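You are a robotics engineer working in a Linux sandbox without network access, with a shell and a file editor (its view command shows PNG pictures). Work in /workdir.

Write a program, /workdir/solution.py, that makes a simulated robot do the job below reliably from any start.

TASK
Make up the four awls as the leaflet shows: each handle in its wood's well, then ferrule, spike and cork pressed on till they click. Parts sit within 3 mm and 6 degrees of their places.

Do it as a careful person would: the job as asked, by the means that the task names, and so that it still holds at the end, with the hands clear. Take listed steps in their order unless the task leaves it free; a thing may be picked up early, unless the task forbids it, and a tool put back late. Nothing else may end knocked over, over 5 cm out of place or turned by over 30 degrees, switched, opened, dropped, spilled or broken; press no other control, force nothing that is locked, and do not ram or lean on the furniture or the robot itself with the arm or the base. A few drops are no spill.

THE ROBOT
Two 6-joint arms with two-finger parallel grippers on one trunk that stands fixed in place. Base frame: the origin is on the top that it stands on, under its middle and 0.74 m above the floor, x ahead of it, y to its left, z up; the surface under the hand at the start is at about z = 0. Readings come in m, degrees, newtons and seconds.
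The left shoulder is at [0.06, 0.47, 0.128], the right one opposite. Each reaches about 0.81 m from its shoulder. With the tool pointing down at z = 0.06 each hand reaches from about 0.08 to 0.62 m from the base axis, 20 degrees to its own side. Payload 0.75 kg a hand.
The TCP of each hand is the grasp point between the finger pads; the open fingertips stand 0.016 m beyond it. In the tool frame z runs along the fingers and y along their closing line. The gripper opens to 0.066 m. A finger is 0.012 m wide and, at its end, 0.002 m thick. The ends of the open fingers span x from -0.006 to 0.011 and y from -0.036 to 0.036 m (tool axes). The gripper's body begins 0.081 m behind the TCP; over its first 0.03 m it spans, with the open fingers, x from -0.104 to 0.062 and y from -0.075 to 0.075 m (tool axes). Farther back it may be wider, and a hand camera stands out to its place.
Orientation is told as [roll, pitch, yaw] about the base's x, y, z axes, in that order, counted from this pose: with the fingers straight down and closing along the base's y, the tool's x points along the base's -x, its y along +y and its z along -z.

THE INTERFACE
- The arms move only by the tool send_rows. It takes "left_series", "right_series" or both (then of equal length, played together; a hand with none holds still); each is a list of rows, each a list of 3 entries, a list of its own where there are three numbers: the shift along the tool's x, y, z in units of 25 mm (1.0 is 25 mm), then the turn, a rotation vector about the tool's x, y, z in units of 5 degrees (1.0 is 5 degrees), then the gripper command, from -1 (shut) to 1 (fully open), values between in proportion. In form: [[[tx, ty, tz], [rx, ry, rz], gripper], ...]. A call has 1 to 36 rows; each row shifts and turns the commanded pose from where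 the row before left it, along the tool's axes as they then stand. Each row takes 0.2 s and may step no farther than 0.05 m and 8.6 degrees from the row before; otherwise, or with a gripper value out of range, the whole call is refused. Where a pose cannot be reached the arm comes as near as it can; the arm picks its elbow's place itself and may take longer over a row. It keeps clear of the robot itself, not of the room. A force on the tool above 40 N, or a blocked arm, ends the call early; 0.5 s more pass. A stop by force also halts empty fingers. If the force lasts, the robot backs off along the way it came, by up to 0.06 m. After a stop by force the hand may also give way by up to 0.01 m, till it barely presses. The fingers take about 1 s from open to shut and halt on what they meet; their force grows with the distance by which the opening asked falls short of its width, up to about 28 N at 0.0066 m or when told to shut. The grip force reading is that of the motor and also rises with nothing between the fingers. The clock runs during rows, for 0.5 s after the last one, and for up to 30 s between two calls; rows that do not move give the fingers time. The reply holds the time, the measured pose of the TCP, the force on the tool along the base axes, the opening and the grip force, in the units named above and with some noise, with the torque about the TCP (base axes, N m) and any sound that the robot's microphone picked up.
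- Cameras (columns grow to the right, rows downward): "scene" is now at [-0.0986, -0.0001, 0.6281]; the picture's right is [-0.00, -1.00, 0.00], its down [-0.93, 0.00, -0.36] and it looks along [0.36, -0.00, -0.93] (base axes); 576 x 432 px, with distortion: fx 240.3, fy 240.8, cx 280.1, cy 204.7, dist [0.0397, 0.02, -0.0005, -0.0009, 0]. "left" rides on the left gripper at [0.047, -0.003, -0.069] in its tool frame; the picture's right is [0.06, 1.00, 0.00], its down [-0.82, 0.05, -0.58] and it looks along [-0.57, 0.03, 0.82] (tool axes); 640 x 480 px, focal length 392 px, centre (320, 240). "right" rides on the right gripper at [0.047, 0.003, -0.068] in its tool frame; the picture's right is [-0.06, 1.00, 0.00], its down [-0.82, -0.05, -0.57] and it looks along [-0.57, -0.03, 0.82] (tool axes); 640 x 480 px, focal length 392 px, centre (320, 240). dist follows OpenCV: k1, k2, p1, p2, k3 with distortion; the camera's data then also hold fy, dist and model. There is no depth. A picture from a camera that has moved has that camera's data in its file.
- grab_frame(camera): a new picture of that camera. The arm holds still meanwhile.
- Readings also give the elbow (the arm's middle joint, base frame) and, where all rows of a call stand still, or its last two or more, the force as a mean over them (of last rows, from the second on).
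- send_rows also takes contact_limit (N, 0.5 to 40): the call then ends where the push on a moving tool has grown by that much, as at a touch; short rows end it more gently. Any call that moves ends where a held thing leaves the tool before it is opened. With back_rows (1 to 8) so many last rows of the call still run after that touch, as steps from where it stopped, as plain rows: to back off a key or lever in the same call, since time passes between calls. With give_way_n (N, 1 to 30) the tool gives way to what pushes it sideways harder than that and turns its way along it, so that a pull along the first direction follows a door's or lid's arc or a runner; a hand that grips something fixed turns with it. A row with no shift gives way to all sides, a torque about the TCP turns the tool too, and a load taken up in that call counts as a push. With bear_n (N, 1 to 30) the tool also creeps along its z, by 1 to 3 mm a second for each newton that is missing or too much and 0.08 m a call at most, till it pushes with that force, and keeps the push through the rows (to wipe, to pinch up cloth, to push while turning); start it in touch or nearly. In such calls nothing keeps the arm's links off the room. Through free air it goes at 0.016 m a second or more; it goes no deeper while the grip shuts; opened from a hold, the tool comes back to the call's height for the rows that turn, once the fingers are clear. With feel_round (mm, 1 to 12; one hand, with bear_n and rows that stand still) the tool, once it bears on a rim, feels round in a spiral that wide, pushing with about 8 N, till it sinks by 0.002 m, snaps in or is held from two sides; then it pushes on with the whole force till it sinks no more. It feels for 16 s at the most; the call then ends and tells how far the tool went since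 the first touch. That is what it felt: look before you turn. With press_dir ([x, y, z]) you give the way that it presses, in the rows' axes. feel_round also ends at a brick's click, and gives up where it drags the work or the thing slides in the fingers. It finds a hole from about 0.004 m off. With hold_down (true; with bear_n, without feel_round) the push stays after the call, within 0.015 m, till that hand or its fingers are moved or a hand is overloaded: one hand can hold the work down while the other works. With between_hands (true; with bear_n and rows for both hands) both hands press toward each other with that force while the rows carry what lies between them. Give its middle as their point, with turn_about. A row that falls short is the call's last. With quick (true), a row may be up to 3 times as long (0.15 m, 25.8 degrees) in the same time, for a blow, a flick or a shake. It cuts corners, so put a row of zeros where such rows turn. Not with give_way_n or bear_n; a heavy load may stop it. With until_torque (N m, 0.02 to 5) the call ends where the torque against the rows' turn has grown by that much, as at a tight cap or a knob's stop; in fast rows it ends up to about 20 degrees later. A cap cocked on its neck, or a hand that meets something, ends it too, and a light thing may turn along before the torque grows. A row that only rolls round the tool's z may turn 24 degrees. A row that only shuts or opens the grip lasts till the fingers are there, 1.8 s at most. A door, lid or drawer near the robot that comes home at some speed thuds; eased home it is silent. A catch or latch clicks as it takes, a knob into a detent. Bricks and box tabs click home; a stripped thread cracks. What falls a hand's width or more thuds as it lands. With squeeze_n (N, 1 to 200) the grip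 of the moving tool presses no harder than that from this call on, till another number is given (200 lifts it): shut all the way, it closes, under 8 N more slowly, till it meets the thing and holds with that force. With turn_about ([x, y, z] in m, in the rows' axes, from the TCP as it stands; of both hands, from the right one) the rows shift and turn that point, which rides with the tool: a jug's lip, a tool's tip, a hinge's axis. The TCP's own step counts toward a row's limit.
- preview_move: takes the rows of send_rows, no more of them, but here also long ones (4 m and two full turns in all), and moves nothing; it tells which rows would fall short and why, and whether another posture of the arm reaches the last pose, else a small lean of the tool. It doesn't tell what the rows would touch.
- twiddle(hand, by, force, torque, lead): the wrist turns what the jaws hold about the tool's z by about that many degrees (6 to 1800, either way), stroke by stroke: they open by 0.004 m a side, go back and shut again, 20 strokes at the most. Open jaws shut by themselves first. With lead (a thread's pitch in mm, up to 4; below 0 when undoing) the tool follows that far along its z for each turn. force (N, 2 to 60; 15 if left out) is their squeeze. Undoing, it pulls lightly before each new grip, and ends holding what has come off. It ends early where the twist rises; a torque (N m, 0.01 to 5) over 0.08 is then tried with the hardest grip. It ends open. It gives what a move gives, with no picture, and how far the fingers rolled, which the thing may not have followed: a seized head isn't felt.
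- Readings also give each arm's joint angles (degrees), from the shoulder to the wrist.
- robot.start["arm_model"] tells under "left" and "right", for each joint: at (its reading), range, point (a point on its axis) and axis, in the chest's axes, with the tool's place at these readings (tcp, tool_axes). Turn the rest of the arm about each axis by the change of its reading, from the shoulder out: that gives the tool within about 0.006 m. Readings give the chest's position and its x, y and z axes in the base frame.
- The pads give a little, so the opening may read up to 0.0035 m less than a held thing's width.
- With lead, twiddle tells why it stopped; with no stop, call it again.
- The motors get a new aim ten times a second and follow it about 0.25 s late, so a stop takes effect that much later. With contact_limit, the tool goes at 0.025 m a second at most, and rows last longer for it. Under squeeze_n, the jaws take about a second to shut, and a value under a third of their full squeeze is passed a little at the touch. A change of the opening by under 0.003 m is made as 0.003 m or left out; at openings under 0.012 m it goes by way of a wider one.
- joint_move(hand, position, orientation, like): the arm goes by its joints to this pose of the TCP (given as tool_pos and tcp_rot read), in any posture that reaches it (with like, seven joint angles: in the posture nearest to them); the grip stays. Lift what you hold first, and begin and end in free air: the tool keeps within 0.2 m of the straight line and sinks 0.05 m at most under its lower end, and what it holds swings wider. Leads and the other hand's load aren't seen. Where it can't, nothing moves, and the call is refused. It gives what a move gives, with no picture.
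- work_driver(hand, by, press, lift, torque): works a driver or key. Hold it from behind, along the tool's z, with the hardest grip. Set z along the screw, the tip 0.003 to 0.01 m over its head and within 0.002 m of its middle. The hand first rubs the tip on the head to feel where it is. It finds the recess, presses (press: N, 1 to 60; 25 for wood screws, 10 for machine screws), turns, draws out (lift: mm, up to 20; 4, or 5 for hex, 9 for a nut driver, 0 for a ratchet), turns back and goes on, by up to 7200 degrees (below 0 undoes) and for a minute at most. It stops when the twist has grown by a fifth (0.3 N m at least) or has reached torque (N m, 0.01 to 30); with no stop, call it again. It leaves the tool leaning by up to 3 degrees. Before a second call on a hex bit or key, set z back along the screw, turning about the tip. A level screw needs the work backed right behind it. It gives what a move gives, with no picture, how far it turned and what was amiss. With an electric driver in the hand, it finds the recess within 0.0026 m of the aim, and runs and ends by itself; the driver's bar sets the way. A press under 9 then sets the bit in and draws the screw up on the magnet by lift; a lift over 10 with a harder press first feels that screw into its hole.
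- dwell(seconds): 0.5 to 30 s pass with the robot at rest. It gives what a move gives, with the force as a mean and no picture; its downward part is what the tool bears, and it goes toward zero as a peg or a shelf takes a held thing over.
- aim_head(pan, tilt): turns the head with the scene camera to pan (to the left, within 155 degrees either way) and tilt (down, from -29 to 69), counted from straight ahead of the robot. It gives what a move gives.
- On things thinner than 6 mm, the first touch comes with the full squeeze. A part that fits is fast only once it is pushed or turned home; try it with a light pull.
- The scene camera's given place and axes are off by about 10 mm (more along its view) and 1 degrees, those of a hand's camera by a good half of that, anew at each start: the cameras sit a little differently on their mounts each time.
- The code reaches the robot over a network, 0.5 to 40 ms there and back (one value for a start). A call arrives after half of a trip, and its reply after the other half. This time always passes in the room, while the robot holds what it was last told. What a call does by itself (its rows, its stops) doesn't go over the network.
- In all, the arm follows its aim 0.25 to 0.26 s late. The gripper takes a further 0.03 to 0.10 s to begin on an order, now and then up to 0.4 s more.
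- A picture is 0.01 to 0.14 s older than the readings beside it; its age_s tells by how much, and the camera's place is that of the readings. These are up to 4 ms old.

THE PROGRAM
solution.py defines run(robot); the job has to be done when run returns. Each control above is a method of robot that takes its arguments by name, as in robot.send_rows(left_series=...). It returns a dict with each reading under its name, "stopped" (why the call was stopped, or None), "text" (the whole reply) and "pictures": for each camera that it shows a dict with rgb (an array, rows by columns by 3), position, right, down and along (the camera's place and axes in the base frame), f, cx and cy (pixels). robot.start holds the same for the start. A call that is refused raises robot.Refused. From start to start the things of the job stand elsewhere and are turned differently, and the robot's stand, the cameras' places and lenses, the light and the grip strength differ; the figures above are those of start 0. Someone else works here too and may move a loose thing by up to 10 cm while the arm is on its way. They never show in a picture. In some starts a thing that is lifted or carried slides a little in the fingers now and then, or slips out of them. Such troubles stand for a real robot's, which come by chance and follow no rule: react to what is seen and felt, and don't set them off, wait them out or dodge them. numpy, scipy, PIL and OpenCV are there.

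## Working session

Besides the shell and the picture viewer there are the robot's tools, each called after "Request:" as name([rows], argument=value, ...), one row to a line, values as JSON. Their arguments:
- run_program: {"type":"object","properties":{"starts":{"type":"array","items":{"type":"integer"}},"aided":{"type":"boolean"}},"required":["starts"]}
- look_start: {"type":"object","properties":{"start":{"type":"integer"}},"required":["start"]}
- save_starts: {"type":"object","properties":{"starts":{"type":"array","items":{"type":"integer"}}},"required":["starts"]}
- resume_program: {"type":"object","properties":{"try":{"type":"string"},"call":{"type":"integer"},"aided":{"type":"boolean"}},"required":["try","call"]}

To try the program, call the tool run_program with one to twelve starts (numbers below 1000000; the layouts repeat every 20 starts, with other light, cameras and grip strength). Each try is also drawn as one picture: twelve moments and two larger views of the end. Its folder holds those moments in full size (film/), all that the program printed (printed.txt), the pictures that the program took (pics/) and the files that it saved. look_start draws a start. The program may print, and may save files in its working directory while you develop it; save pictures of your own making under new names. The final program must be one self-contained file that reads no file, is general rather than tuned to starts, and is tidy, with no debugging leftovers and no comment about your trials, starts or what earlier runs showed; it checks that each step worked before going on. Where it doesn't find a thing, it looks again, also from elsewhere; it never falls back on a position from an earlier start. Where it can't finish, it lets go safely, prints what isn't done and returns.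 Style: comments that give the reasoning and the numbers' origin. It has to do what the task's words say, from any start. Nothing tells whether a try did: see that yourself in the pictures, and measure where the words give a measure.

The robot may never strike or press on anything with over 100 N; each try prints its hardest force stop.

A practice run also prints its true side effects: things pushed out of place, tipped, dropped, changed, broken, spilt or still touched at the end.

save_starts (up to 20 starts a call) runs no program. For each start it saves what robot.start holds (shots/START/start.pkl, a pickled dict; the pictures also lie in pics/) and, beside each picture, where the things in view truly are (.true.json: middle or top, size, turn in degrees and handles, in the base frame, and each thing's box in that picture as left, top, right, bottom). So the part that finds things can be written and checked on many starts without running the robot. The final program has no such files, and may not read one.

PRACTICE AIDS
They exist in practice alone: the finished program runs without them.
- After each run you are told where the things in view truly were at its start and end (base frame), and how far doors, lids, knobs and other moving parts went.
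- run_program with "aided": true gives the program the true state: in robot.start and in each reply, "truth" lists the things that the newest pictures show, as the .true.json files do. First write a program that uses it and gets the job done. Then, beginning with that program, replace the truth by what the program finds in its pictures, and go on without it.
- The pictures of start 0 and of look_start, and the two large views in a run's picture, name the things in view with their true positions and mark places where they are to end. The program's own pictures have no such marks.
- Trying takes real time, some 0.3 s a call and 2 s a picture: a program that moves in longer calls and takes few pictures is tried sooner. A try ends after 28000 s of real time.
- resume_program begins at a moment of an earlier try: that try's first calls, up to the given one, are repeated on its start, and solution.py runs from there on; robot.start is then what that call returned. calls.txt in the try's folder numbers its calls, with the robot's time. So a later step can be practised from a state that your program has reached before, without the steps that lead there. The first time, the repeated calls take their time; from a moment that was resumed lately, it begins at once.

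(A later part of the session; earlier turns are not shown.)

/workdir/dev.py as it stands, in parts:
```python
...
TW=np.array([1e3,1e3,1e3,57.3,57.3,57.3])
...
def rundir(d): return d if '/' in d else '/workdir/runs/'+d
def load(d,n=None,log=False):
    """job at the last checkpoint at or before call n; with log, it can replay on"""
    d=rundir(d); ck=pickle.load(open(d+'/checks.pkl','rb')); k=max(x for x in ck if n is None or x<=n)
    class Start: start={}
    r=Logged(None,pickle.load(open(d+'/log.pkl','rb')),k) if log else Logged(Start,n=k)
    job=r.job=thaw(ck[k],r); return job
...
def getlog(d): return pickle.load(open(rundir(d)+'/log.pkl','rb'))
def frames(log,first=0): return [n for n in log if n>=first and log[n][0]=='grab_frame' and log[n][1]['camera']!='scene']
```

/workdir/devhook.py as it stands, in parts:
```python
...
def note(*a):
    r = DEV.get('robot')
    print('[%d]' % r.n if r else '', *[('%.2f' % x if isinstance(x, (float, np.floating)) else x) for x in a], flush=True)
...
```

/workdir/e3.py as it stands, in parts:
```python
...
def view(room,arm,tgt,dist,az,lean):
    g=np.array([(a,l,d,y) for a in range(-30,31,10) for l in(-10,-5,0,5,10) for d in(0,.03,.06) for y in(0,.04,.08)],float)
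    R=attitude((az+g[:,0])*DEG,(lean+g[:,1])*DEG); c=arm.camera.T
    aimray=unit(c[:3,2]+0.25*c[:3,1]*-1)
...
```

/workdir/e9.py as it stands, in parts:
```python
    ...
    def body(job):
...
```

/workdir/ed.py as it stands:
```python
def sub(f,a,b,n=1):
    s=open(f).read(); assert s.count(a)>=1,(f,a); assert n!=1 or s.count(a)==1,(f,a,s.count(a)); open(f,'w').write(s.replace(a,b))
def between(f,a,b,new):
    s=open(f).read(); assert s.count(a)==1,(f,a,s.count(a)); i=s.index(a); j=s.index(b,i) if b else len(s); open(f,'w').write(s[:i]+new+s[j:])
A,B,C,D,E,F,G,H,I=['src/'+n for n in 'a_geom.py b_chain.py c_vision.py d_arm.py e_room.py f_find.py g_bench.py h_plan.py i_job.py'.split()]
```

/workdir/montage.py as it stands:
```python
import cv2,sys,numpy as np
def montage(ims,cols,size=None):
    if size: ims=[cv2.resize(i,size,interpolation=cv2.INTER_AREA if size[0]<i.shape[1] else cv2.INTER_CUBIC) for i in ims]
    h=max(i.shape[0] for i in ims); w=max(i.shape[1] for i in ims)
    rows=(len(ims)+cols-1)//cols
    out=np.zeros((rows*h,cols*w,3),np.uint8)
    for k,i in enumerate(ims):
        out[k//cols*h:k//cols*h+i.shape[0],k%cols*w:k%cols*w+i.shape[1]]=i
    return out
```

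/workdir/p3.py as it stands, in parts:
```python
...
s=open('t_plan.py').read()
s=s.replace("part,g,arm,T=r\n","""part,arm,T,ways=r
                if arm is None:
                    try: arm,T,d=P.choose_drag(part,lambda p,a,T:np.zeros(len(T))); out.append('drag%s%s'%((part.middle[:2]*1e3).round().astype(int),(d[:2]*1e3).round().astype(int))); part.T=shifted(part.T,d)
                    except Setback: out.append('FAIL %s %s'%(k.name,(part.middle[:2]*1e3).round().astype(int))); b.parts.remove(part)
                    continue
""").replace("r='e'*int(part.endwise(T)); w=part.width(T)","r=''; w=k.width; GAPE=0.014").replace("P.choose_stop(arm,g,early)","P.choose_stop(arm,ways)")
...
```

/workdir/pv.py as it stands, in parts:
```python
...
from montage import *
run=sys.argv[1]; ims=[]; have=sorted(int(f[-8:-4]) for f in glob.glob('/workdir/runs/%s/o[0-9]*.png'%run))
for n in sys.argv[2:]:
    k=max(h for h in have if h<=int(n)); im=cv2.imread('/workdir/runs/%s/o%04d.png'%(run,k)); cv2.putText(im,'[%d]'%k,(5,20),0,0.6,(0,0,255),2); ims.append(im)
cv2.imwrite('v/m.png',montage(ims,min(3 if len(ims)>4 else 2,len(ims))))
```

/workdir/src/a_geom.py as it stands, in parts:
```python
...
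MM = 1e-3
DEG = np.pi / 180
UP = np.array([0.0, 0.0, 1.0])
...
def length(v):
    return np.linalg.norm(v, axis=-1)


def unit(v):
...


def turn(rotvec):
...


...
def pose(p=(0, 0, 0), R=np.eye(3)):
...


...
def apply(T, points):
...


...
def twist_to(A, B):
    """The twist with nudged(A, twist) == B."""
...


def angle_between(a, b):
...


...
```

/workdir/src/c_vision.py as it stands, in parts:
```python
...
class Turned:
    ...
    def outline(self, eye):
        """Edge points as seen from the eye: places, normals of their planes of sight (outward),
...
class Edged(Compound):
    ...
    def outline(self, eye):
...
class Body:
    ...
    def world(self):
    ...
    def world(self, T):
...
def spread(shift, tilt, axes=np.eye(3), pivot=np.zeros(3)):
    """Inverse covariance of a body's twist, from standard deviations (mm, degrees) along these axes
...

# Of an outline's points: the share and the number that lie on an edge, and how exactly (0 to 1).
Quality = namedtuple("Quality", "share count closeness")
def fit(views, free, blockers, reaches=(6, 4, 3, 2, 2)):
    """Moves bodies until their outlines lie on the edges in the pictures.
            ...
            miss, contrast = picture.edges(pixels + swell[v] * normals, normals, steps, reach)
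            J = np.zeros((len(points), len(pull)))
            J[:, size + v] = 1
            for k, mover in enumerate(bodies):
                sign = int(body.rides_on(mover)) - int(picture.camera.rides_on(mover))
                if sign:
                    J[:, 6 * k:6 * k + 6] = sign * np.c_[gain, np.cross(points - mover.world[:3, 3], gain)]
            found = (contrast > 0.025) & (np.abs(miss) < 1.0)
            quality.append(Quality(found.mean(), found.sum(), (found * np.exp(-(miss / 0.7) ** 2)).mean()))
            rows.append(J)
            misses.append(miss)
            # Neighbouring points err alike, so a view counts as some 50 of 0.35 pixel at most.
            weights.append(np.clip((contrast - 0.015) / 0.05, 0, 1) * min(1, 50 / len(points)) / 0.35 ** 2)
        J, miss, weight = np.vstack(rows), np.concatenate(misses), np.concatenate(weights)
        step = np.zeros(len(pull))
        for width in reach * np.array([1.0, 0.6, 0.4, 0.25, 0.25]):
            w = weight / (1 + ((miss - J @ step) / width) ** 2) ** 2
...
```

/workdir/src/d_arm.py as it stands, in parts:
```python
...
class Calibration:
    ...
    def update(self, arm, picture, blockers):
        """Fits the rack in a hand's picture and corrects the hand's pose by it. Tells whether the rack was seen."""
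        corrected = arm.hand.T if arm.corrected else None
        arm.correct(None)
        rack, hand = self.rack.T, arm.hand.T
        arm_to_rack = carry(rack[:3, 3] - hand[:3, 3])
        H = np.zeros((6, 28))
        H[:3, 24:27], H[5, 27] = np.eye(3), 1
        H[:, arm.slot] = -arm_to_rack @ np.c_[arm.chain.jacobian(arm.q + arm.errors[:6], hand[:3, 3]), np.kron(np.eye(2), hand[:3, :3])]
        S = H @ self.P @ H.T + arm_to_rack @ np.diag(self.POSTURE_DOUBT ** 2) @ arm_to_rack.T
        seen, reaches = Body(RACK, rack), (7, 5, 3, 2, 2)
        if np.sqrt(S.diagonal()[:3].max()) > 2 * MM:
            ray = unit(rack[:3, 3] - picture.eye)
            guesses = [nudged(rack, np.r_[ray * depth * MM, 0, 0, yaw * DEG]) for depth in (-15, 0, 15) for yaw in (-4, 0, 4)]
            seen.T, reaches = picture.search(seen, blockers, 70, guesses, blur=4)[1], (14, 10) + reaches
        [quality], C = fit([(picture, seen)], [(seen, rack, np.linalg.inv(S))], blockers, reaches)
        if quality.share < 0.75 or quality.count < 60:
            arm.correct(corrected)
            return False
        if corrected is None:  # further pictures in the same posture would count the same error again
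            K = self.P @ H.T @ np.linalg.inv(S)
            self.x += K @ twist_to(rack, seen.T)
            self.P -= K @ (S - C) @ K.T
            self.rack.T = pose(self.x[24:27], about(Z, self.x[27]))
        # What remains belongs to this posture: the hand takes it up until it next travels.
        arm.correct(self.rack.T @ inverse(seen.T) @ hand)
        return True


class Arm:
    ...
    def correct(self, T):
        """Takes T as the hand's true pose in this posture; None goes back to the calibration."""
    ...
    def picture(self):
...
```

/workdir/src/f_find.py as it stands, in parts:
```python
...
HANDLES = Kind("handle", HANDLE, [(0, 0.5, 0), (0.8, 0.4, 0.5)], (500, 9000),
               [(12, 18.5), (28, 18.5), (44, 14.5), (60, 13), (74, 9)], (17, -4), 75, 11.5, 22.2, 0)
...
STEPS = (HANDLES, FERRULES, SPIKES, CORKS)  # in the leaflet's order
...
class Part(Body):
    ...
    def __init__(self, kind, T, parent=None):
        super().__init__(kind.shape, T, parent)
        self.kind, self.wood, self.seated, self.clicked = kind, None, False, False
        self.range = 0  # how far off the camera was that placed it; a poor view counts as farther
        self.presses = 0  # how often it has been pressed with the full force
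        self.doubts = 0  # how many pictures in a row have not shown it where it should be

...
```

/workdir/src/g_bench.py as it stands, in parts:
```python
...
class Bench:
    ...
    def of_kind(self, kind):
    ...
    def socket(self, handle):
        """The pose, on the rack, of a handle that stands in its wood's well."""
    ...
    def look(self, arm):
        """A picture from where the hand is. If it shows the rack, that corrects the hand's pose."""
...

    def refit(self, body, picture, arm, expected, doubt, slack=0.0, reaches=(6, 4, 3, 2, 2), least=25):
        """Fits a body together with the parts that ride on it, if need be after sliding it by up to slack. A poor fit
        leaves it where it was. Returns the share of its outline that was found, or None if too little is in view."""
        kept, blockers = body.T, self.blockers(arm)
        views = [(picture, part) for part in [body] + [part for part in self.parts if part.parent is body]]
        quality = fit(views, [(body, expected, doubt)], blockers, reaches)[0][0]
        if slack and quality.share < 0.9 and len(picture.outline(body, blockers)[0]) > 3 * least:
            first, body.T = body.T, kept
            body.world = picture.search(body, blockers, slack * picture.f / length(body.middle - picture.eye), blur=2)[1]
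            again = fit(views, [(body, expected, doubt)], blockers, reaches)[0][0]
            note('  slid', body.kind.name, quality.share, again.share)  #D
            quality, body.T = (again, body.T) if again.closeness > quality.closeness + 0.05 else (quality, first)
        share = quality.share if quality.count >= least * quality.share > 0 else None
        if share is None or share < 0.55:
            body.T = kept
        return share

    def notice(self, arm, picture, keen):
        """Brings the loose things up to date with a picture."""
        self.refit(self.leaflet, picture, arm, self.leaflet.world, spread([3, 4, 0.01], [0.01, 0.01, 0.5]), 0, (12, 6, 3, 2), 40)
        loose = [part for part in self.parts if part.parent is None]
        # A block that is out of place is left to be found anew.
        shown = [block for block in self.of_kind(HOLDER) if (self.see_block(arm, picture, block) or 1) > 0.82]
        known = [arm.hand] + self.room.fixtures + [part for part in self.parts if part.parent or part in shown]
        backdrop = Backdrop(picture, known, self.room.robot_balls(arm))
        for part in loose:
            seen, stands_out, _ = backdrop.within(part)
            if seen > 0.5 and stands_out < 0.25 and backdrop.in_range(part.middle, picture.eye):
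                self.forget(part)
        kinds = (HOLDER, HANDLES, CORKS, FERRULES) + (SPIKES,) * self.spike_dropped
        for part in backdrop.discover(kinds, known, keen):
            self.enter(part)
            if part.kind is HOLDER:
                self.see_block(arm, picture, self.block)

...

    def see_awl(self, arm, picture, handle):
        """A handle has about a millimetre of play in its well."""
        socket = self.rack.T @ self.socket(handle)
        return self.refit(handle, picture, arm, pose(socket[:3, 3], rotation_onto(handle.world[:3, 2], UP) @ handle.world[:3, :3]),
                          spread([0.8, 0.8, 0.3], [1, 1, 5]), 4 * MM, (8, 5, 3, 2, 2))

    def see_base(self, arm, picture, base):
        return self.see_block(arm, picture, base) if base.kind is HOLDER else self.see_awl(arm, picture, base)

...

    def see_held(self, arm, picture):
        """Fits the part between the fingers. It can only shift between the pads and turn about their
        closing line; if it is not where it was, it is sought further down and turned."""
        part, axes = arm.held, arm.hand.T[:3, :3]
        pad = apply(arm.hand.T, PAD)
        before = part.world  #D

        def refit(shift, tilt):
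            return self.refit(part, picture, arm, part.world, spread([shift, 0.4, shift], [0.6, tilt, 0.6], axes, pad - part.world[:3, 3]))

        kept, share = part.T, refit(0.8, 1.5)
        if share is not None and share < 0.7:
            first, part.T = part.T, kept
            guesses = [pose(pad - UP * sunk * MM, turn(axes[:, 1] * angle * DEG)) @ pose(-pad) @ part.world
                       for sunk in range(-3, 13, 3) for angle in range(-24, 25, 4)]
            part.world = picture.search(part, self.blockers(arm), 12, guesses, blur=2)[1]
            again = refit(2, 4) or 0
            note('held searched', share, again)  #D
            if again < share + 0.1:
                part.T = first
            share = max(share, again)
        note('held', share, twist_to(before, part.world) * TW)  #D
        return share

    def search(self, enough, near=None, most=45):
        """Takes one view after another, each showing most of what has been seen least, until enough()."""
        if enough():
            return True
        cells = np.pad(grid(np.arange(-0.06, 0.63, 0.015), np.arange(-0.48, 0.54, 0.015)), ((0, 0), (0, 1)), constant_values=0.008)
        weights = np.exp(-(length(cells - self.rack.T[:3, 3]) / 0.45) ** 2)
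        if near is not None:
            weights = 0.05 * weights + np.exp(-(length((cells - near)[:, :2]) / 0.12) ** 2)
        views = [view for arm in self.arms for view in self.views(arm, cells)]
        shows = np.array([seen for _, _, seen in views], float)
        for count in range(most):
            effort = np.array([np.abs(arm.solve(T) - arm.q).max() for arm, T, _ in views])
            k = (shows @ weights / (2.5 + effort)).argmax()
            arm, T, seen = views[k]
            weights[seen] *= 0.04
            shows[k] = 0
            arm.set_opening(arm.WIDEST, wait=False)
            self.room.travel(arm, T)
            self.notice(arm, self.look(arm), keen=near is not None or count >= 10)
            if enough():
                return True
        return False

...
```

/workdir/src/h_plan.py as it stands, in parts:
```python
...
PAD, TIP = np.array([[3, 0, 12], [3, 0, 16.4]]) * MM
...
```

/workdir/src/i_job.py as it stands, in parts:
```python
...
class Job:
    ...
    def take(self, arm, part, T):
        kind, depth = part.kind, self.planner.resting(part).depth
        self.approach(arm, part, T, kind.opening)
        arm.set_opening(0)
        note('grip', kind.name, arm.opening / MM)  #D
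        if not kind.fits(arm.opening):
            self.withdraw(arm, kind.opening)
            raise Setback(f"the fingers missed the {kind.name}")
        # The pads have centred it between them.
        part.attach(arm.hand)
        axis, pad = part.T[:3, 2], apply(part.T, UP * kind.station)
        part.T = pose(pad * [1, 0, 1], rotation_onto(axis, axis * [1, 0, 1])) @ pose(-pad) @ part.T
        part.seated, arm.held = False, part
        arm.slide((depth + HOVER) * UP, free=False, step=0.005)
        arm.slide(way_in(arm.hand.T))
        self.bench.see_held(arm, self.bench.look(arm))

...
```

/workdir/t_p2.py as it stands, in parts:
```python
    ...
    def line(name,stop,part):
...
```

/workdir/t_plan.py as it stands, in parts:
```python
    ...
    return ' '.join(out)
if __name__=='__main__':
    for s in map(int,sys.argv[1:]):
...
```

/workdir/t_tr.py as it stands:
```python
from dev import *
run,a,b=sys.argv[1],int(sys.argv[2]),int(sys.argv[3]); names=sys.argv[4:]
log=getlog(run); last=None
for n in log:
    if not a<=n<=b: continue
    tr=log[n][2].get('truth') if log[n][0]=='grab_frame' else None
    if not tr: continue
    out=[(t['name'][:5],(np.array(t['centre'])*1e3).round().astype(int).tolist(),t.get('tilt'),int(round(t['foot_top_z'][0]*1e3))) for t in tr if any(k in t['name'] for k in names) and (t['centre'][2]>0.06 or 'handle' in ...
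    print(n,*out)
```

View /workdir/v/m.png

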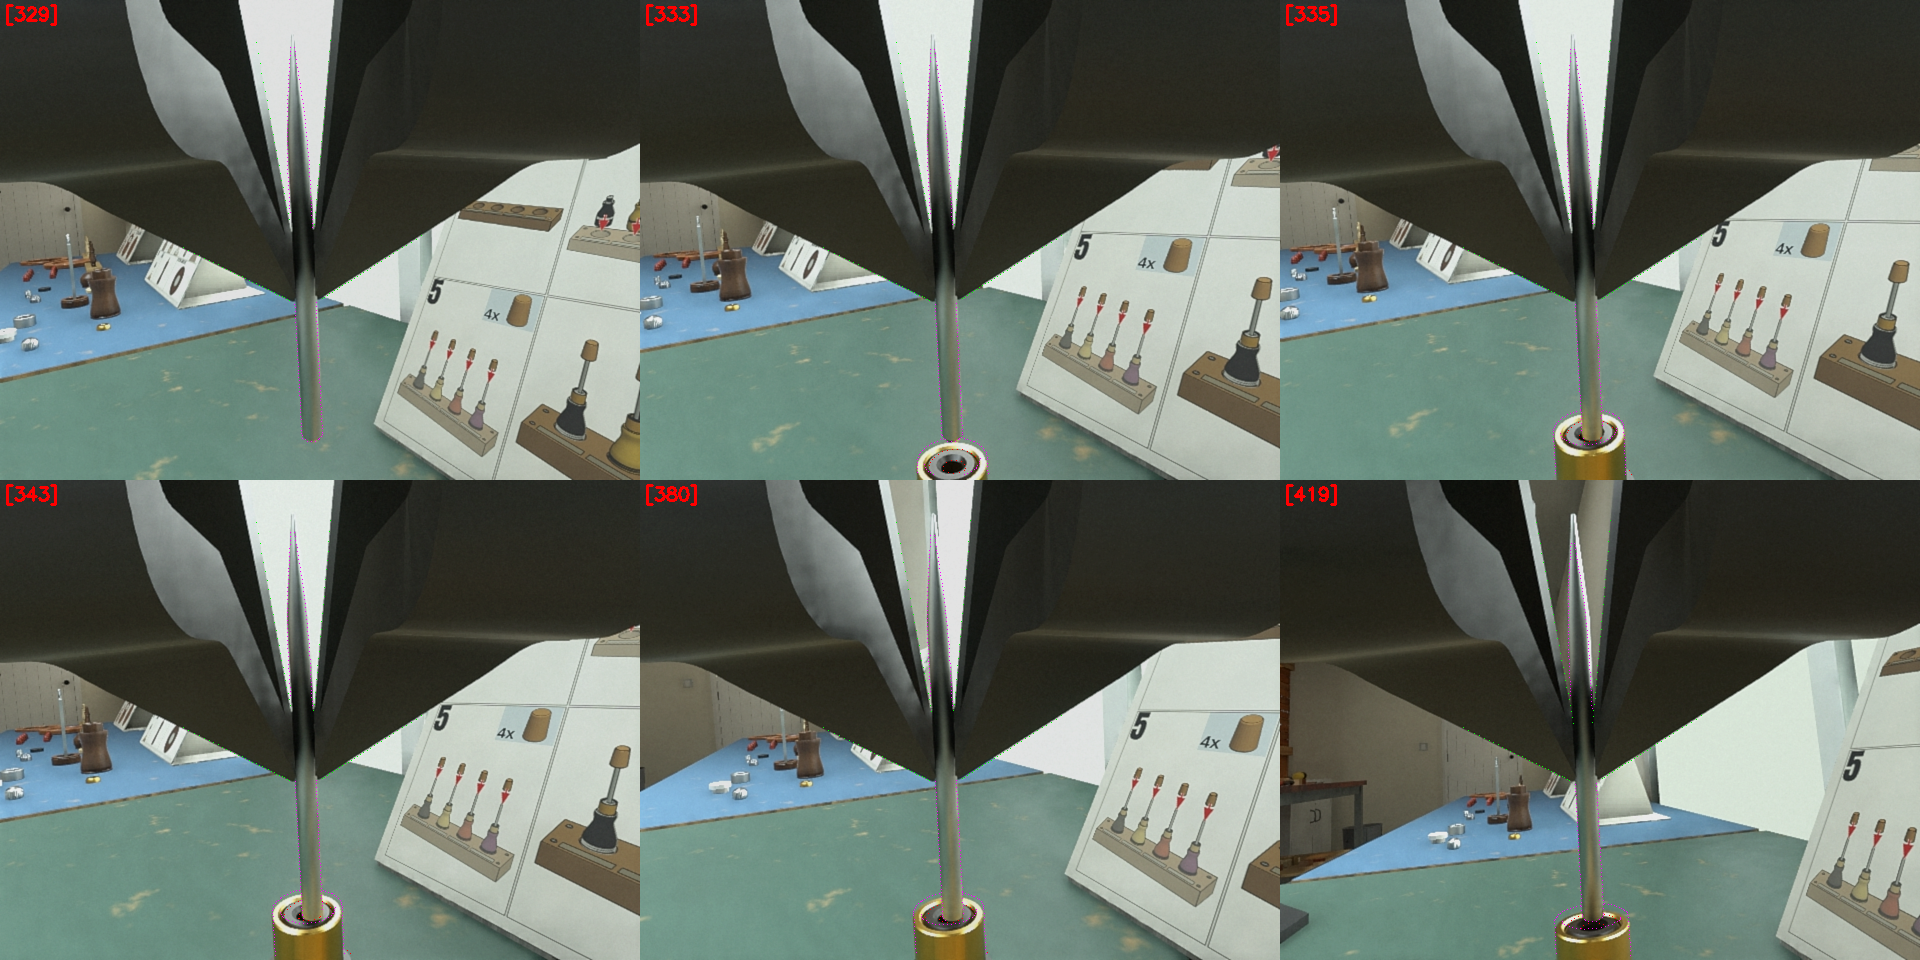

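```bash
cd /workdir && cat > t_x.py <<'E'
from dev import *
log=getlog('033_start1')
for n in list(range(212,229))+list(range(234,245)):
    r=log[n][2]
    if 'left_tool_pos' in r: print(n,np.array(r['left_tool_pos'])*1e3,np.array(r['left_tcp_rot']),r['left_opening'],r['left_finger_force'],r['left_force'])
E
python t_x.py; grep -h "press [0-9]* .*True" runs/03[0-3]*/printed.txt | awk '{print $3}' | sort -n | uniq -c | tr '\n' ';'; grep -h "press 3 " runs/033*/printed.txt | cut -c1-60
```

```text
213 [367.30  48.60 112.00] [ -0.20  -2.20 -57.70] 0.0135 0.0 [2.4, -3.1, 0.5]
214 [367.80  48.80 110.60] [ -0.10  -2.20 -57.20] 0.0135 0.0 [-3.0, 3.7, -1.6]
215 [367.20  48.90 107.00] [ -0.20  -1.90 -57.30] 0.0135 0.2 [-0.4, 0.0, 5.0]
216 [367.20  48.90 106.60] [ -0.20  -1.90 -57.40] 0.0138 0.6 [0.3, -1.1, 7.4]
217 [369.60  49.80 106.00] [  0.10  -2.10 -57.20] 0.013 0.1 [5.7, -5.6, 16.3]
218 [369.20  50.70 105.70] [  0.00  -2.00 -57.40] 0.013 0.1 [5.4, -4.9, 18.1]
219 [368.70  51.80 105.60] [  0.10  -2.00 -56.70] 0.013 0.2 [-1.7, 4.4, 12.9]
220 [369.40  50.70 105.40] [  0.10  -2.20 -56.80] 0.013 0.0 [0.4, 1.9, 17.7]
221 [369.00  50.90 105.30] [  0.10  -2.00 -56.90] 0.0127 0.0 [0.3, 4.9, 18.1]
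222 [368.40  50.30 105.40] [  0.00  -2.20 -57.20] 0.0127 0.0 [3.9, 2.2, 25.6]
223 [368.20  50.20 105.30] [  0.00  -2.20 -57.10] 0.0127 0.0 [3.4, 1.7, 26.3]
224 [367.90  50.40 105.30] [ -0.10  -2.00 -57.10] 0.0127 0.0 [-1.8, 8.1, 23.9]
225 [367.80  50.10 105.10] [ -0.10  -2.00 -56.60] 0.0125 0.1 [-0.2, 6.4, 28.4]
226 [367.60  49.90 105.00] [ -0.10  -1.80 -56.90] 0.0125 0.1 [-1.8, 8.6, 28.5]
227 [368.60  49.50 106.20] [  0.10  -2.10 -57.40] 0.013 0.0 [-0.6, 3.2, 4.2]
228 [368.30  48.50 155.50] [ -0.10  -3.30 -57.70] 0.0133 0.0 [-1.8, 0.9, -2.8]
234 [368.80  51.70 113.40] [-1.50 -0.60  2.30] 0.0133 0.0 [-0.3, 0.9, -1.5]
235 [369.10  51.40 109.80] [-1.20 -0.40  2.30] 0.0133 0.1 [-3.5, 3.5, -1.7]
236 [369.30  51.50 107.10] [-1.10 -0.20  2.50] 0.0133 0.0 [-2.7, 5.5, -1.6]
237 [369.70  51.20 106.60] [-1.20 -0.30  2.30] 0.0135 0.5 [3.4, -3.6, 9.4]
238 [369.60  51.30 106.30] [-1.10 -0.30  2.30] 0.0135 0.4 [1.0, 0.3, 11.2]
239 [369.30  51.60 106.20] [-1.00 -0.20  2.20] 0.0135 0.3 [1.8, -1.9, 13.5]
240 [369.20  51.50 106.00] [-1.10 -0.10  2.30] 0.0135 0.6 [0.0, 0.0, 17.4]
241 [368.40  52.00 106.20] [-1.10 -0.10  2.50] 0.0133 0.3 [-2.3, 3.1, 16.9]
242 [368.50  51.80 106.10] [-1.20 -0.10  2.30] 0.0133 0.0 [0.9, -1.8, 22.0]
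243 [369.20  51.20 105.20] [-1.20 -0.20  2.50] 0.0135 0.0 [3.7, -4.2, 27.1]
244 [369.40  50.80 105.60] [-1.40 -0.30  2.60] 0.0135 0.1 [-0.1, -1.2, 4.2]
      2 6;      5 9;      3 12;      6 15;      3 18;      3 21;[151] press 3 [ 0.2  0.3 -1.1] [-0.8, -0.2, 6.5] 0.01 False
[194] press 3 [ 0.1  0.2 -1.3] [1.4, 0.1, 8.2] 0.01 False
[231] press 3 [-0.0 -0.1 -0.7] [-1.8, 2.8, 4.5] 0.01 False
[271] press 3 [-0.2  0.0 -0.3] [1.4, -0.2, 8.2] 0.01 False
[309] press 3 [-0.2  0.4  0.0] [-1.8, 1.8, 4.6] 0.00 False
[347] press 3 [-1.1  0.0 -0.7] [-0.3, 0.5, 7.2] 0.00 False
[383] press 3 [-0.2 -0.2 -0.8] [1.5, 1.8, 8.2] 0.00 False
[417] press 3 [ 0.6  0.5 -0.7] [2.0, 3.7, 13.4] 0.00 False
[459] press 3 [-1.7  0.6 -1.9] [-0.5, 0.2, 6.5] 0.00 False
[493] press 3 [-0.5 -0.9 -1.3] [0.5, -0.5, 8.2] 0.00 False
[528] press 3 [ 0.1  0.2 -0.4] [0.9, 1.7, 8.4] 0.00 False
[589] press 3 [-0.4  0.7 -5.5] [0.5, -0.4, 1.6] 0.00 False
[176] press 3 [-0.1  0.2 -1.6] [3.0, -3.7, 10.1] 0.01 False
[215] press 3 [-0.7  0.2 -3.5] [-0.4, 0.0, 5.0] 0.01 False
[237] press 3 [ 0.4 -0.3 -0.5] [3.4, -3.6, 9.4] 0.01 False
[273] press 3 [-0.6  0.8 -1.3] [-1.2, 3.1, 8.0] 0.01 False
[308] press 3 [-0.0 -0.1 -2.5] [0.4, 0.5, 2.3] 0.01 False
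[492] press 3 [ 0.1 -0.1 -0.5] [1.4, -1.7, 11.8] 0.00 False
[525] press 3 [-0.3  0.6 -0.4] [0.3, -0.1, 9.6] 0.00 False
[563] press 3 [ 0.1  0.1 -0.5] [2.4, -2.7, 12.1] 0.00 False
[596] press 3 [ 0.2 -0.7 -0.4] [2.8, 3.9, 12.4] 0.00 False
[629] press 3 [-0.9  1.3 -3.7] [2.2, -3.1, 7.7] 0.00 False
[676] press 3 [-1.1  1.2 -3.4] [0.1, -0.3, 5.5] 0.00 False
[713] press 3 [ 0.1  0.6 -4.0] [4.2, -6.6, 12.3] 0.00 False
```

```bash
cd /workdir && for r in 033_start0 033_start1; do grep -E "plan (handle|ferr|spike|cork)|line up|dipped|lowered|\] stop " runs/$r/printed.txt | awk '/ plan /{k=$3; sl=$(NF-3); printf "\n%s %s", $1,k; n=0; next} /stop/{sub(/.* q /,""); printf " q%s", $0; next} /line up/{l=$0; sub(/.*line up /,"",l); sub(/ axis.*/,"",l); next} /dipped seen/{if(n==1){s=$0; sub(/.*seen /,"",s); printf " S%s", s}; next} /dipped/{n++; if(n==1){d=$0; sub(/.*dipped 0 /,"",d); sub(/\] .*/,"]",d); printf " L%s D%s", l, d} else printf " +"; next}' | sed 's/  */ /g; s/\[ /[/g'; done
```

```text
[50] handle q[-56.2 38.1 65.8 -1.8 77.0 2.5] L[-0.4 -1.3 1.5] D[-0.7 0.5 -6.2] S[-0.2 0.8 -6.4]
[68] handle q[-51.9 21.9 91.1 -0.6 57.9 -3.8] L[-0.3 0.1 0.9] D[-1.2 0.1 -6.8] S[-0.6 1.0 -7.1]
[86] handle q[-63.9 50.8 45.0 0.6 70.5 -5.8] L[-1.6 -2.0 -1.3] D[-0.6 0.9 -5.0] S[-0.1 1.2 -5.5]
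[105] handle q[-60.4 37.6 67.8 -0.6 60.2 -2.2] L[-0.2 -0.9 0.2] D[-0.6 0.1 -4.3] S[-0.3 1.6 -4.7]
[123] ferrule q[58.7 41.2 60.9 -0.8 77.8 -1.7] L[-0.1 -1.9 1.8] D[0.1 -1.4 -6.1] S[-0.5 -0.6 -6.6]
[161] ferrule q[-60.5 53.0 39.3 -0.6 92.1 8.1] L[-0.7 -0.3 2.7] D[-0.6 -0.5 1.7] S[0.2 0.2 2.0] +
[203] ferrule q[-56.4 39.6 62.9 -1.5 81.2 2.2] L[-0.5 -1.6 0.9] D[-0.6 -0.4 -5.0] S[0.6 -0.7 -5.3]
[241] ferrule q[-51.5 37.7 67.3 -1.6 89.5 -2.8] L[-0.3 -0.7 0.8] D[-0.8 0.3 -6.3] S[0.5 -0.2 -6.4]
[279] spike q[68.2 51.8 45.7 -4.6 46.0 7.4] L[-0.1 -1.0 0.7] D[0.6 0.0 -4.5] S[0.3 0.7 -3.8]
[315] spike q[65.5 50.7 42.3 -2.4 67.7 6.3] L[0.9 -1.4 -1.2] D[-0.5 0.2 0.1] S[-1.0 0.9 0.3] +
[353] spike q[61.9 48.4 44.1 -0.3 82.0 1.0] L[0.3 -1.7 -5.4] D[0.2 0.5 -5.3] S[0.8 2.2 -5.1]
[388] spike q[58.7 41.3 56.4 -1.0 83.3 0.7] L[1.0 -1.7 1.4] D[-0.5 -0.6 -5.5] S[-0.4 -0.4 -6.5]
[422] cork q[48.2 30.0 77.8 47.6 53.0 100.2] L[0.6 -0.3 -0.9] D[1.0 1.5 -1.4] S[0.5 1.9 -2.0] +
[466] cork q[55.9 53.0 42.7 49.6 55.7 -71.0] L[-0.1 0.2 -2.8] D[0.5 -0.5 -5.2] S[-0.4 0.7 -4.5]
[499] cork q[39.1 39.3 65.6 48.5 86.2 73.5] L[1.0 1.6 1.1] D[-0.8 -0.6 -6.2] S[-1.4 0.4 -6.9]
[534] cork q[-66.8 6.8 129.4 -3.8 33.2 8.6]
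[554] cork q[-38.6 21.9 91.3 -59.2 57.4 92.3] L[-2.4 0.0 1.7] D[-0.9 -2.5 0.7] S[0.5 -1.9 -0.3] + +
[602] cork
[602] cork
[602] cork
[602] cork
[602] cork
[58] handle q[-48.7 35.9 69.4 -1.1 73.4 -0.4] L[-0.4 -0.9 -1.3] D[-1.6 0.4 -5.0] S[-1.3 0.6 -4.8]
[76] handle q[-53.4 46.3 52.0 -1.1 80.4 4.8] L[-0.8 -0.4 -0.5] D[-1.7 0.3 -7.0] S[-1.0 0.4 -6.7]
[94] handle q[-43.0 27.1 82.9 -0.7 68.9 -4.8] L[-0.6 -0.1 -0.6] D[-1.6 0.3 -5.1] S[-1.5 0.3 -4.8]
[113] handle q[-57.2 50.1 45.7 -1.5 73.1 1.1] L[-0.6 -0.1 -1.4] D[-0.9 -0.9 -5.1] S[-0.7 -0.4 -5.2]
[133] ferrule q[-48.7 34.3 71.8 -1.2 70.9 -0.4] L[-0.8 0.1 -0.9] D[-0.0 -0.1 0.0] S[0.4 -0.3 0.2] + + +
[185] ferrule q[-53.5 45.1 54.0 -1.1 78.3 4.8] L[-0.7 -2.0 1.4] D[-1.2 -0.4 0.7] S[-0.9 0.1 0.8] +
[247] ferrule q[-57.3 49.6 46.6 -1.3 71.8 1.0] L[-2.1 1.0 -1.3] D[-0.5 -0.6 -5.7] S[-0.3 -0.1 -5.9]
[281] ferrule q[-42.6 33.4 74.1 -1.6 80.2 -4.1] L[-0.6 -0.3 -1.2] D[-0.4 -0.1 -4.1] S[-0.4 -0.2 -4.6]
[317] spike q[65.3 61.3 34.2 -5.6 35.8 9.3] L[-1.1 -2.1 -0.3] D[0.8 0.5 -3.3] S[1.3 1.5 -2.3] + + + + + q[62.3 59.7 37.9 13.1 32.4 -14.5] + + + + + + q[58.7 58.3 47.4 55.1 24.1 -61.3] + + + + + + q[35.9 57.7 48.9 63.5 88.1 -107.9] + +
[464] spike q[-42.8 19.5 90.2 -1.5 59.1 5.1] L[0.4 0.5 0.3] D[-0.1 0.5 -6.5] S[-0.1 0.5 -6.4]
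[496] spike q[62.2 53.9 41.1 -0.3 49.5 3.5] L[-0.8 -0.9 -1.8] D[0.3 0.6 -6.2] S[0.9 1.9 -6.4]
[532] spike q[60.2 50.4 43.5 -2.8 64.1 11.9] L[1.0 -2.7 -0.3] D[-0.2 -0.6 -3.5] S[0.4 1.1 -3.4]
[568] spike q[55.7 47.4 46.0 1.4 77.2 2.5] L[-0.3 -1.5 0.8] D[0.5 -0.6 -3.2] S[0.9 1.3 -3.1]
[600] cork q[47.9 43.9 53.5 41.1 59.7 113.4] L[0.7 -0.3 0.1] D[2.2 -0.6 -4.3] S[2.9 -1.4 -4.9]
[637] cork
[645] cork q[62.7 56.6 35.7 11.7 33.6 -14.0] L[-1.1 -2.5 0.2] D[0.9 -0.1 -4.7] S[1.0 0.4 -3.7]
[684] cork q[38.9 44.4 54.8 50.4 78.7 89.5] L[0.5 -0.3 2.2] D[0.6 -0.8 -4.2] S[0.7 -1.2 -4.6]
[721] cork q[72.6 49.8 50.3 -51.7 47.2 -110.6] L[2.0 -3.1 -2.0] D[1.0 -0.2 1.9] S[-1.2 1.3 1.1] + + + +
[784] cork q[-69.7 36.2 87.8 -24.2 42.2 64.0]
[801] cork q[-62.0 9.8 110.3 69.9 30.2 87.1] L[0.2 0.2 -1.5] D[-0.4 0.6 -6.0] S[0.4 0.5 -5.7]
```

```bash
cd /workdir && awk -F'[][]' '$2>=133 && $2<=168' runs/033_start1/printed.txt | grep -E "held|line|dipp|grip|lower" | cut -c1-110; python t_tr.py 033_start1 140 168 "boxwood" ferrule | cut -c1-140; cat > pz.py <<'E'
import sys,glob,cv2,numpy as np
from montage import *
run=sys.argv[1]; u,v,h=map(int,sys.argv[2:5]); ims=[]; have=sorted(int(f[-8:-4]) for f in glob.glob('/workdir/runs/%s/o[0-9]*.png'%run))
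for n in sys.argv[5:]:
    k=max(x for x in have if x<=int(n)); im=cv2.imread('/workdir/runs/%s/o%04d.png'%(run,k))[max(0,v-h):v+h,u-h:u+h]; im=cv2.resize(im,None,fx=200/h,fy=200/h,interpolation=cv2.INTER_CUBIC); cv2.putText(im,'[%d]'%k,(5,20),0,0.6,(0,0,255),2); ims.append(im)
cv2.imwrite('v/m.png',montage(ims,min(4 if len(ims)>6 else 3,len(ims))))
E
python pz.py 033_start1 310 290 80 144 146 148 150 152 154 156 158
```

```text
[140] grip ferrule 15.60
[143] held 0.93 [-0.1  0.3 -0.2  0.6 -0.2 -0.0]
[145] held 0.93 [-0.0 -0.0 -0.1  0.1 -0.0 -0.0]
[147] held 0.89 [-0.0  0.0  0.1  0.1 -0.1 -0.0]
[147] line up [-0.8  0.1 -0.9] axis [0.2 0.1]
[148] dipped 0 [-0.0 -0.1  0.0] [-3.5, 2.9, 0.1]
[149] held 0.89 [-0.0  0.1  0.2 -0.1 -0.6  0.0]
[149] dipped seen [ 0.4 -0.3  0.2]
[151] held 0.86 [ 0.0 -0.0 -0.1 -0.0 -0.1  0.0]
[151] line up [-0.5  0.1  3.5] axis [0.5 0.3]
[153] held 0.85 [-0.0  0.0  0.0  0.1  0.1 -0.0]
[153] line up [-1.0 -0.5  1.0] axis [ 0.3 -0.2]
[154] dipped 0 [-0.3  0.5 -0.1] [-3.6, 2.2, 2.9]
[155] held 0.88 [-0.0  0.0  0.1 -0.1 -0.2  0.0]
[155] dipped seen [-0.8 -0.1  0.3]
[157] held 0.90 [ 0.0  0.0 -0.0  0.0 -0.0 -0.0]
[157] line up [0.2 0.0 3.1] axis [ 1.0 -0.1]
[159] held 0.91 [ 0.0 -0.0 -0.0  0.0  0.0 -0.0]
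[159] line up [-1.1 -0.6  0.9] axis [0.3 0.0]
[160] dipped 1.50 [-0.1 -1.1  0.2] [-2.8, 2.8, 0.5]
[161] held 0.91 [-0.0  0.0  0.1 -0.0 -0.2  0.0]
[161] dipped seen [ 0.6 -1.5  0.4]
[163] held 0.89 [ 0.0 -0.1 -0.2  0.4  0.8 -0.0]
[163] line up [-1.3  1.5  1.2] axis [1.3 0.5]
[164] dipped -1.50 [-2.7  2.1 -5.5] [-1.1, 1.7, -0.3]
[165] held 0.88 [-0.0  0.1  0.3 -0.2 -0.7  0.0]
[165] dipped seen [-1.7  2.4 -4.8]
[166] lowered [-1.5  1.3  3.2] [-1.4, 1.9, -0.5]
[167] lowered [-1.2  1.2  1.8] [2.3, -2.0, 1.3]
143 ('boxwo', [368, 122, 50], 0, 10)
145 ('boxwo', [368, 122, 50], 0, 10) ('brass', [358, 134, 147], 0, 139)
147 ('boxwo', [368, 122, 50], 0, 10) ('brass', [370, 120, 103], 1, 96)
149 ('boxwo', [368, 122, 50], 0, 10) ('brass', [370, 120, 97], 1, 90)
151 ('boxwo', [368, 122, 50], 0, 10) ('brass', [369, 120, 98], 1, 91)
153 ('boxwo', [368, 122, 50], 0, 10) ('brass', [370, 121, 101], 1, 94)
155 ('boxwo', [368, 122, 50], 1, 10) ('brass', [369, 121, 97], 2, 90)
157 ('boxwo', [368, 122, 50], 0, 10) ('brass', [369, 120, 99], 2, 92)
159 ('boxwo', [368, 122, 50], 0, 10) ('brass', [371, 121, 101], 1, 94)
161 ('boxwo', [368, 122, 50], 0, 10) ('brass', [370, 119, 97], 2, 90)
163 ('boxwo', [368, 122, 50], 0, 10) ('brass', [371, 119, 101], 2, 93)
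165 ('boxwo', [368, 122, 50], 0, 10) ('brass', [367, 122, 92], 3, 84)
```

View /workdir/v/m.png

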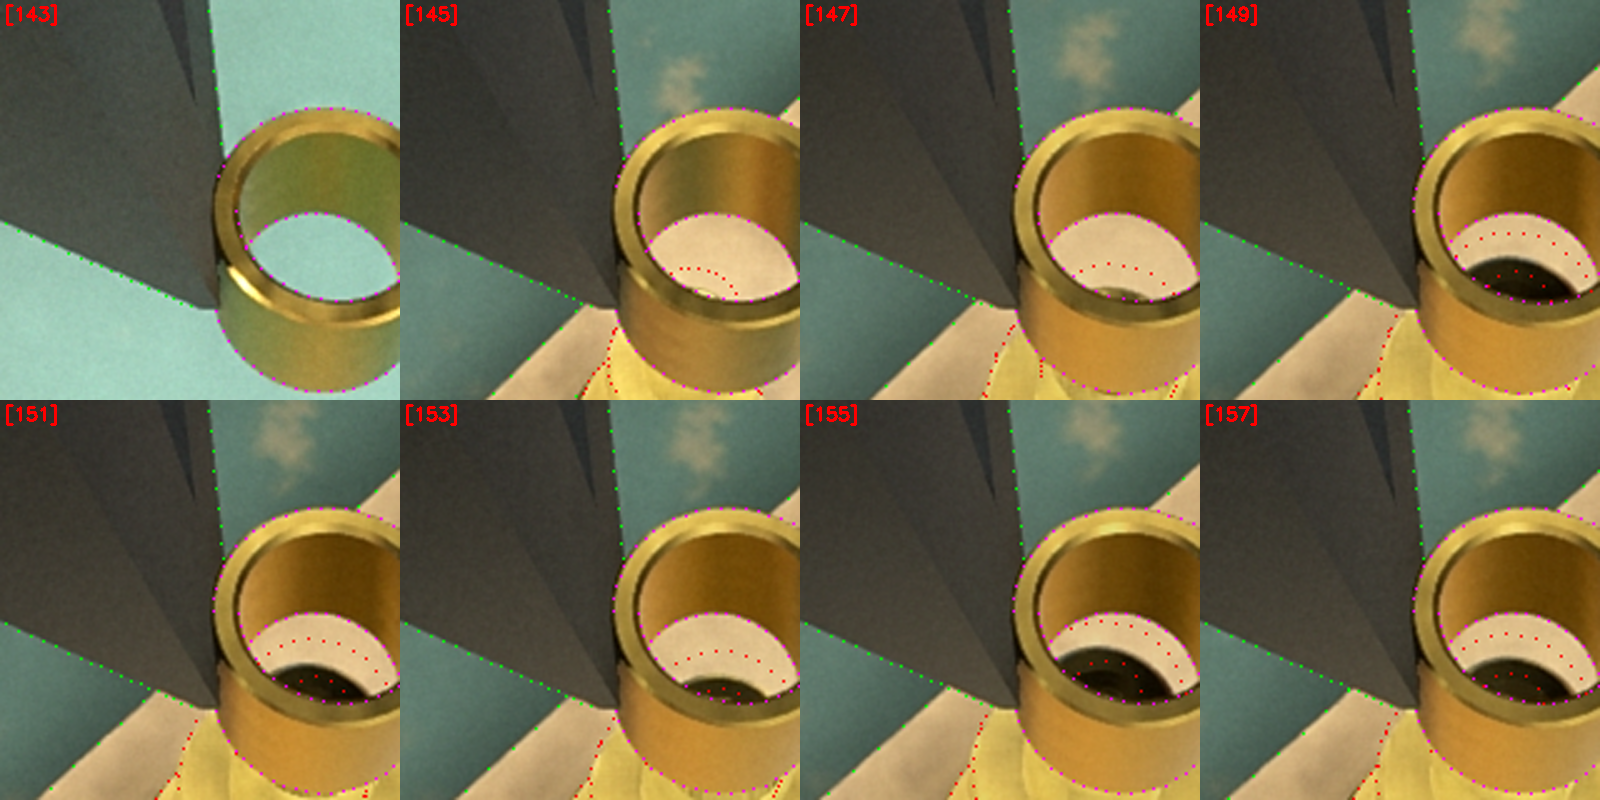

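```bash
cd /workdir && mkdir -p old && cp -r src old/src_0600 && python - <<'E'
from ed import *
between(G,"    def refit(self, body, picture","    def notice(",'''    def refit(self, body, picture, arm, expected, doubt, slack=0.0, reaches=(6, 4, 3, 2, 2), least=25):
        """Fits a body together with the parts that ride on it, if need be after sliding it by up to slack. A poor fit
        leaves it where it was. Returns the share of the outline that was found, or None if too little is in view."""
        kept, blockers = body.T, self.blockers(arm)
        views = [(picture, part) for part in [body] + [part for part in self.parts if part.parent is body]]

        def attempt():
            count, found, close = np.sum([q.count * np.array([1, q.share, q.closeness])
                                          for q in fit(views, [(body, expected, doubt)], blockers, reaches)[0]], axis=0)
            return Quality(found / max(count, 1), count, close / max(count, 1))

        quality = attempt()
        if slack and quality.share < 0.9 and len(picture.outline(body, blockers)[0]) > 3 * least:
            first, body.T = body.T, kept
            body.world = picture.search(body, blockers, slack * picture.f / length(body.middle - picture.eye), blur=2)[1]
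            again = attempt()
            note('  slid', body.kind.name, quality.share, again.share)  #D
            quality, body.T = (again, body.T) if again.closeness > quality.closeness + 0.05 else (quality, first)
        if quality.count < least or quality.share < 0.55:
            body.T = kept
        return quality.share if quality.count >= least else None

''')
sub(C,"# Of an outline's points: the share and the number that lie on an edge, and how exactly (0 to 1).","# Of an outline's points in view: the share that lie on an edge, their number, and how exactly they lie there (0 to 1).")
sub(C,"Quality(found.mean(), found.sum(), (found","Quality(found.mean(), len(found), (found")
sub(D,"quality.count < 60:","quality.count < 75:")
between(G,"    def see_awl(","    def see_base(",'''    def see_awl(self, arm, picture, handle):
        """A handle stands upright on its flat foot, with about a millimetre of play in its well. Its pose also
        takes up the hand's error, which is larger where the rack has not been seen in this posture."""
        handle.T = self.socket(handle)
        doubt = spread([0.8, 0.8, 0.3], 0.15) if arm.corrected else spread([1.5, 1.5, 1], 0.25)
        return self.refit(handle, picture, arm, handle.world, doubt, 4 * MM, (8, 5, 3, 2, 2))

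''')
between(G,"    def see_held(","    def search(",'''    def see_held(self, arm, picture):
        """Fits the part between the fingers. It can only shift between the pads and turn about their closing line.
        Each fit starts from the hold, lest errors add up; a part that has left it is sought further down and turned."""
        part, axes = arm.held, arm.hand.T[:3, :3]
        pad, part.T = apply(arm.hand.T, PAD), part.hold
        held = part.world
        doubt = spread([0.7, 0.4, 0.7], [0.6, 1, 0.6], axes, pad - held[:3, 3])
        share = self.refit(part, picture, arm, held, doubt)
        if share is not None and (share < 0.7 or length(part.world[:3, 3] - held[:3, 3]) > 1.5 * MM):
            first, part.T = part.T, part.hold
            guesses = [pose(pad - UP * sunk * MM, turn(axes[:, 1] * angle * DEG)) @ pose(-pad) @ held
                       for sunk in range(-3, 13, 3) for angle in range(-24, 25, 4)]
            part.world = picture.search(part, self.blockers(arm), 12, guesses, blur=2)[1]
            slides = np.array([np.r_[5 * MM * UP, 0, 0, 0], 6 * DEG * np.r_[np.cross(axes[:, 1], held[:3, 3] - pad), axes[:, 1]]])
            again = self.refit(part, picture, arm, held, np.linalg.inv(np.linalg.inv(doubt) + slides.T @ slides)) or 0
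            note('held searched', share, again)  #D
            if again > (share - 0.05 if share >= 0.7 else share + 0.1):
                part.hold, share = part.T, again
            else:
                part.T = first
        note('held', share, twist_to(held, part.world) * TW)  #D
        return share

''')
sub(I,"part.seated, arm.held = False, part","part.hold, part.seated, arm.held = part.T, False, part")
sub(F,"        self.range = 0  # how far off","        self.hold = None  # its pose in the hand, as gripped\n        self.range = 0  # how far off")
E
cat > t_rel.py <<'E'
from dev import *
import builtins
quiet=lambda *a: None
def evaluate(run,verbose=False):
    ck=sorted(pickle.load(open(rundir(run)+'/checks.pkl','rb'))); log=getlog(run); rows=[]
    g=globals(); import dev; keep=dev.note; dev.note=quiet
    for a,b in zip(ck,ck[1:]):
        job=load(run,a); arm=[x for x in job.bench.arms if x.held]
        if not arm: continue
        arm=arm[0]; part=arm.held; be=job.bench
        if part.kind is HANDLES or job.deliveries: continue
        if getattr(part,'hold',None) is None: part.hold=part.T
        fr=[n for n in frames(log,a+1) if n<=b][:5]; first=True; out=[]
        for n in fr:
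            rep=log[n][2]; tr=rep.get('truth') or []
            arm.take(log[max(k for k in log if k<n and 'left_opening' in log[k][2])][2])
            if first: arm.correct(None); first=False
            class R:
                pending=None
                def grab_frame(self,camera):
                    r=dict(rep); r['pictures']={k:dict(s,rgb=cv2.imdecode(np.frombuffer(s['rgb'],'u1'),1)) for k,s in rep['pictures'].items()}; return r
            R.n=n; arm.robot=R()
            hs=[h for h in be.of_kind(HANDLES) if h.seated]; pic=be.look(arm)
            h=min(hs,key=lambda h:length((h.middle-part.middle)[:2]))
            if length((h.middle-part.middle)[:2])>0.04: break
            sa=be.see_awl(arm,pic,h); sh=be.see_held(arm,pic)
            th=[t for t in tr if h.wood.lower() in t['name']]; tp=[t for t in tr if part.kind.name in t['name']]
            c=apply(part.world,UP*part.shape.height/2); ch=apply(h.world,UP*0.04)
            if not th or not tp: continue
            tp=min(tp,key=lambda t:length(np.array(t['centre'])-c))
            if length(np.array(tp['centre'])-c)>0.02: continue
            rel=(c-ch)/MM; trel=(np.array(tp['centre'])-th[0]['centre'])/MM
            over=(part.world[2,3]-h.world[2,3]-part.kind.entry)/MM
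            ray=unit((part.world[:3,3]-pic.eye)*[1,1,0]); e=rel-trel; e=np.array([e@ray,e@np.cross(UP,ray),e[2]])
            elev=np.degrees(np.arcsin(-unit(part.world[:3,3]-pic.eye)[2]))
            if 2<over<15 and th[0]['tilt']==0:
                rows.append((STEPS.index(part.kind),*e)); out.append('%s a%s h%s t%.0f/%d'%(e.round(1),'%.2f'%sa if sa else sa,'%.2f'%sh if sh else sh,np.degrees(angle_between(part.world[:3,2],UP)),tp['tilt']))
        if verbose and out: print(a,part.kind.name[:5],h.wood[:4],'el %.0f'%elev,'C' if arm.corrected else '-',' | '.join(out[:2]))
    dev.note=keep
    return np.array(rows)
if __name__=='__main__':
    np.set_printoptions(precision=1,floatmode='fixed')
    rows=np.vstack([r for r in [evaluate(run,sys.argv[1]=='v') for run in sys.argv[2:]] if len(r)])
    np.set_printoptions(precision=2)
    for k in (1,2,3):
        e=rows[rows[:,0]==k,1:]; print(STEPS[k].name,len(e),'mean',e.mean(0),'sd',e.std(0),'max',np.abs(e).max(0))
E
time python t_rel.py v 033_start0 033_start1
```

```text
135 ferru PURP el 66 C [-0.5  0.6  0.1] a0.96 h0.91 t0/1
173 ferru PADA el 67 C [-0.3 -0.2 -2.5] a0.95 h0.75 t1/4 | [-0.0  0.4 -1.9] a0.97 h0.72 t1/5
213 ferru BOXW el 66 C [ 0.7 -0.6 -2.0] a0.89 h0.76 t1/4
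252 ferru BLAC el 76 C [ 0.3  0.0 -1.8] a0.93 h0.77 t1/5
289 spike BLAC el 42 - [ 2.0  0.4 -0.9] a0.50 h0.97 t1/2 | [ 1.6 -0.0 -1.6] a0.60 h0.94 t1/2
326 spike BOXW el 55 C [-0.3 -0.1 -0.6] a0.88 h0.93 t1/1 | [ 0.6  0.0 -1.4] a0.86 h0.97 t0/1
363 spike PADA el 66 C [ 0.9 -0.1 -1.6] a0.86 h0.90 t0/0 | [ 1.2 -0.0 -1.5] a0.87 h0.89 t1/0
398 spike PURP el 71 C [ 0.2  0.2 -2.8] a0.95 h0.95 t0/1
433 cork PADA el 73 C [-1.0 -0.4 -1.3] a0.85 h0.81 t1/3 | [-0.4 -0.4 -1.4] a0.83 h0.82 t0/3
476 cork BLAC el 14 - [ 1.2 -0.6  1.2] a0.98 h0.90 t0/2
511 cork PURP el 71 C [0.1 0.5 0.3] a0.76 h0.98 t0/1
563 cork BOXW el 15 - [-0.1  0.0 -0.2] a0.11 h0.91 t1/1 | [-0.6  0.3 -0.5] a0.13 h0.86 t1/1
143 ferru BOXW el 66 C [ 0.1  0.0 -0.1] a0.86 h0.92 t0/1 | [ 0.6  0.1 -0.0] a0.85 h0.82 t0/1
194 ferru PADA el 67 C [ 0.0 -0.3  0.5] a0.97 h0.87 t1/1 | [0.4 0.0 0.1] a0.93 h0.93 t1/2
257 ferru PURP el 58 - [0.1 0.0 0.7] a0.93 h0.90 t0/1
290 ferru BLAC el 76 C [-0.1  0.6  0.5] a0.88 h0.86 t0/1
327 spike BLAC el 31 - [0.8 0.2 0.5] a0.82 h0.82 t1/0 | [ 1.7  0.3 -0.1] a0.68 h0.81 t1/0
476 spike BLAC el 68 C [-0.1 -0.5 -1.3] a0.91 h0.93 t0/0
507 spike BOXW el 44 - [ 2.1  0.1 -1.7] a0.94 h0.87 t0/1
543 spike PADA el 52 C [ 1.1 -0.3 -1.7] a0.76 h0.94 t0/1
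580 spike PURP el 62 C [ 1.2  0.6 -1.7] a0.88 h0.92 t0/0
611 cork PADA el 79 C [0.2 1.1 0.9] a0.91 h0.86 t0/0
654 cork BLAC el 15 - [-0.4  0.2  0.1] a0.98 h0.79 t1/2 | [ 0.6 -0.7  0.3] a0.90 h0.82 t3/4
694 cork PURP el 74 C [ 1.0  1.0 -1.7] a0.86 h0.81 t1/3
733 cork BOXW el 67 C [-2.8  0.4  0.9] a0.69 h0.97 t1/1 | [-1.6  0.5  0.9] a0.81 h0.84 t0/1
810 cork BOXW el 66 C [-0.3 -0.8  1.0] a0.76 h0.90 t0/1 | [-1.1 -1.1  1.4] a0.76 h0.88 t0/1
ferrule 12 mean [ 0.14  0.06 -0.74] sd [0.35 0.33 1.19] max [0.70 0.65 2.50]
spike 15 mean [ 1.06  0.06 -1.20] sd [0.72 0.27 0.79] max [2.13 0.55 2.79]
cork 16 mean [-0.21 -0.05  0.06] sd [1.05 0.62 0.96] max [2.84 1.15 1.70]
real	0m24.882s
user	0m24.039s
sys	0m0.524s
```

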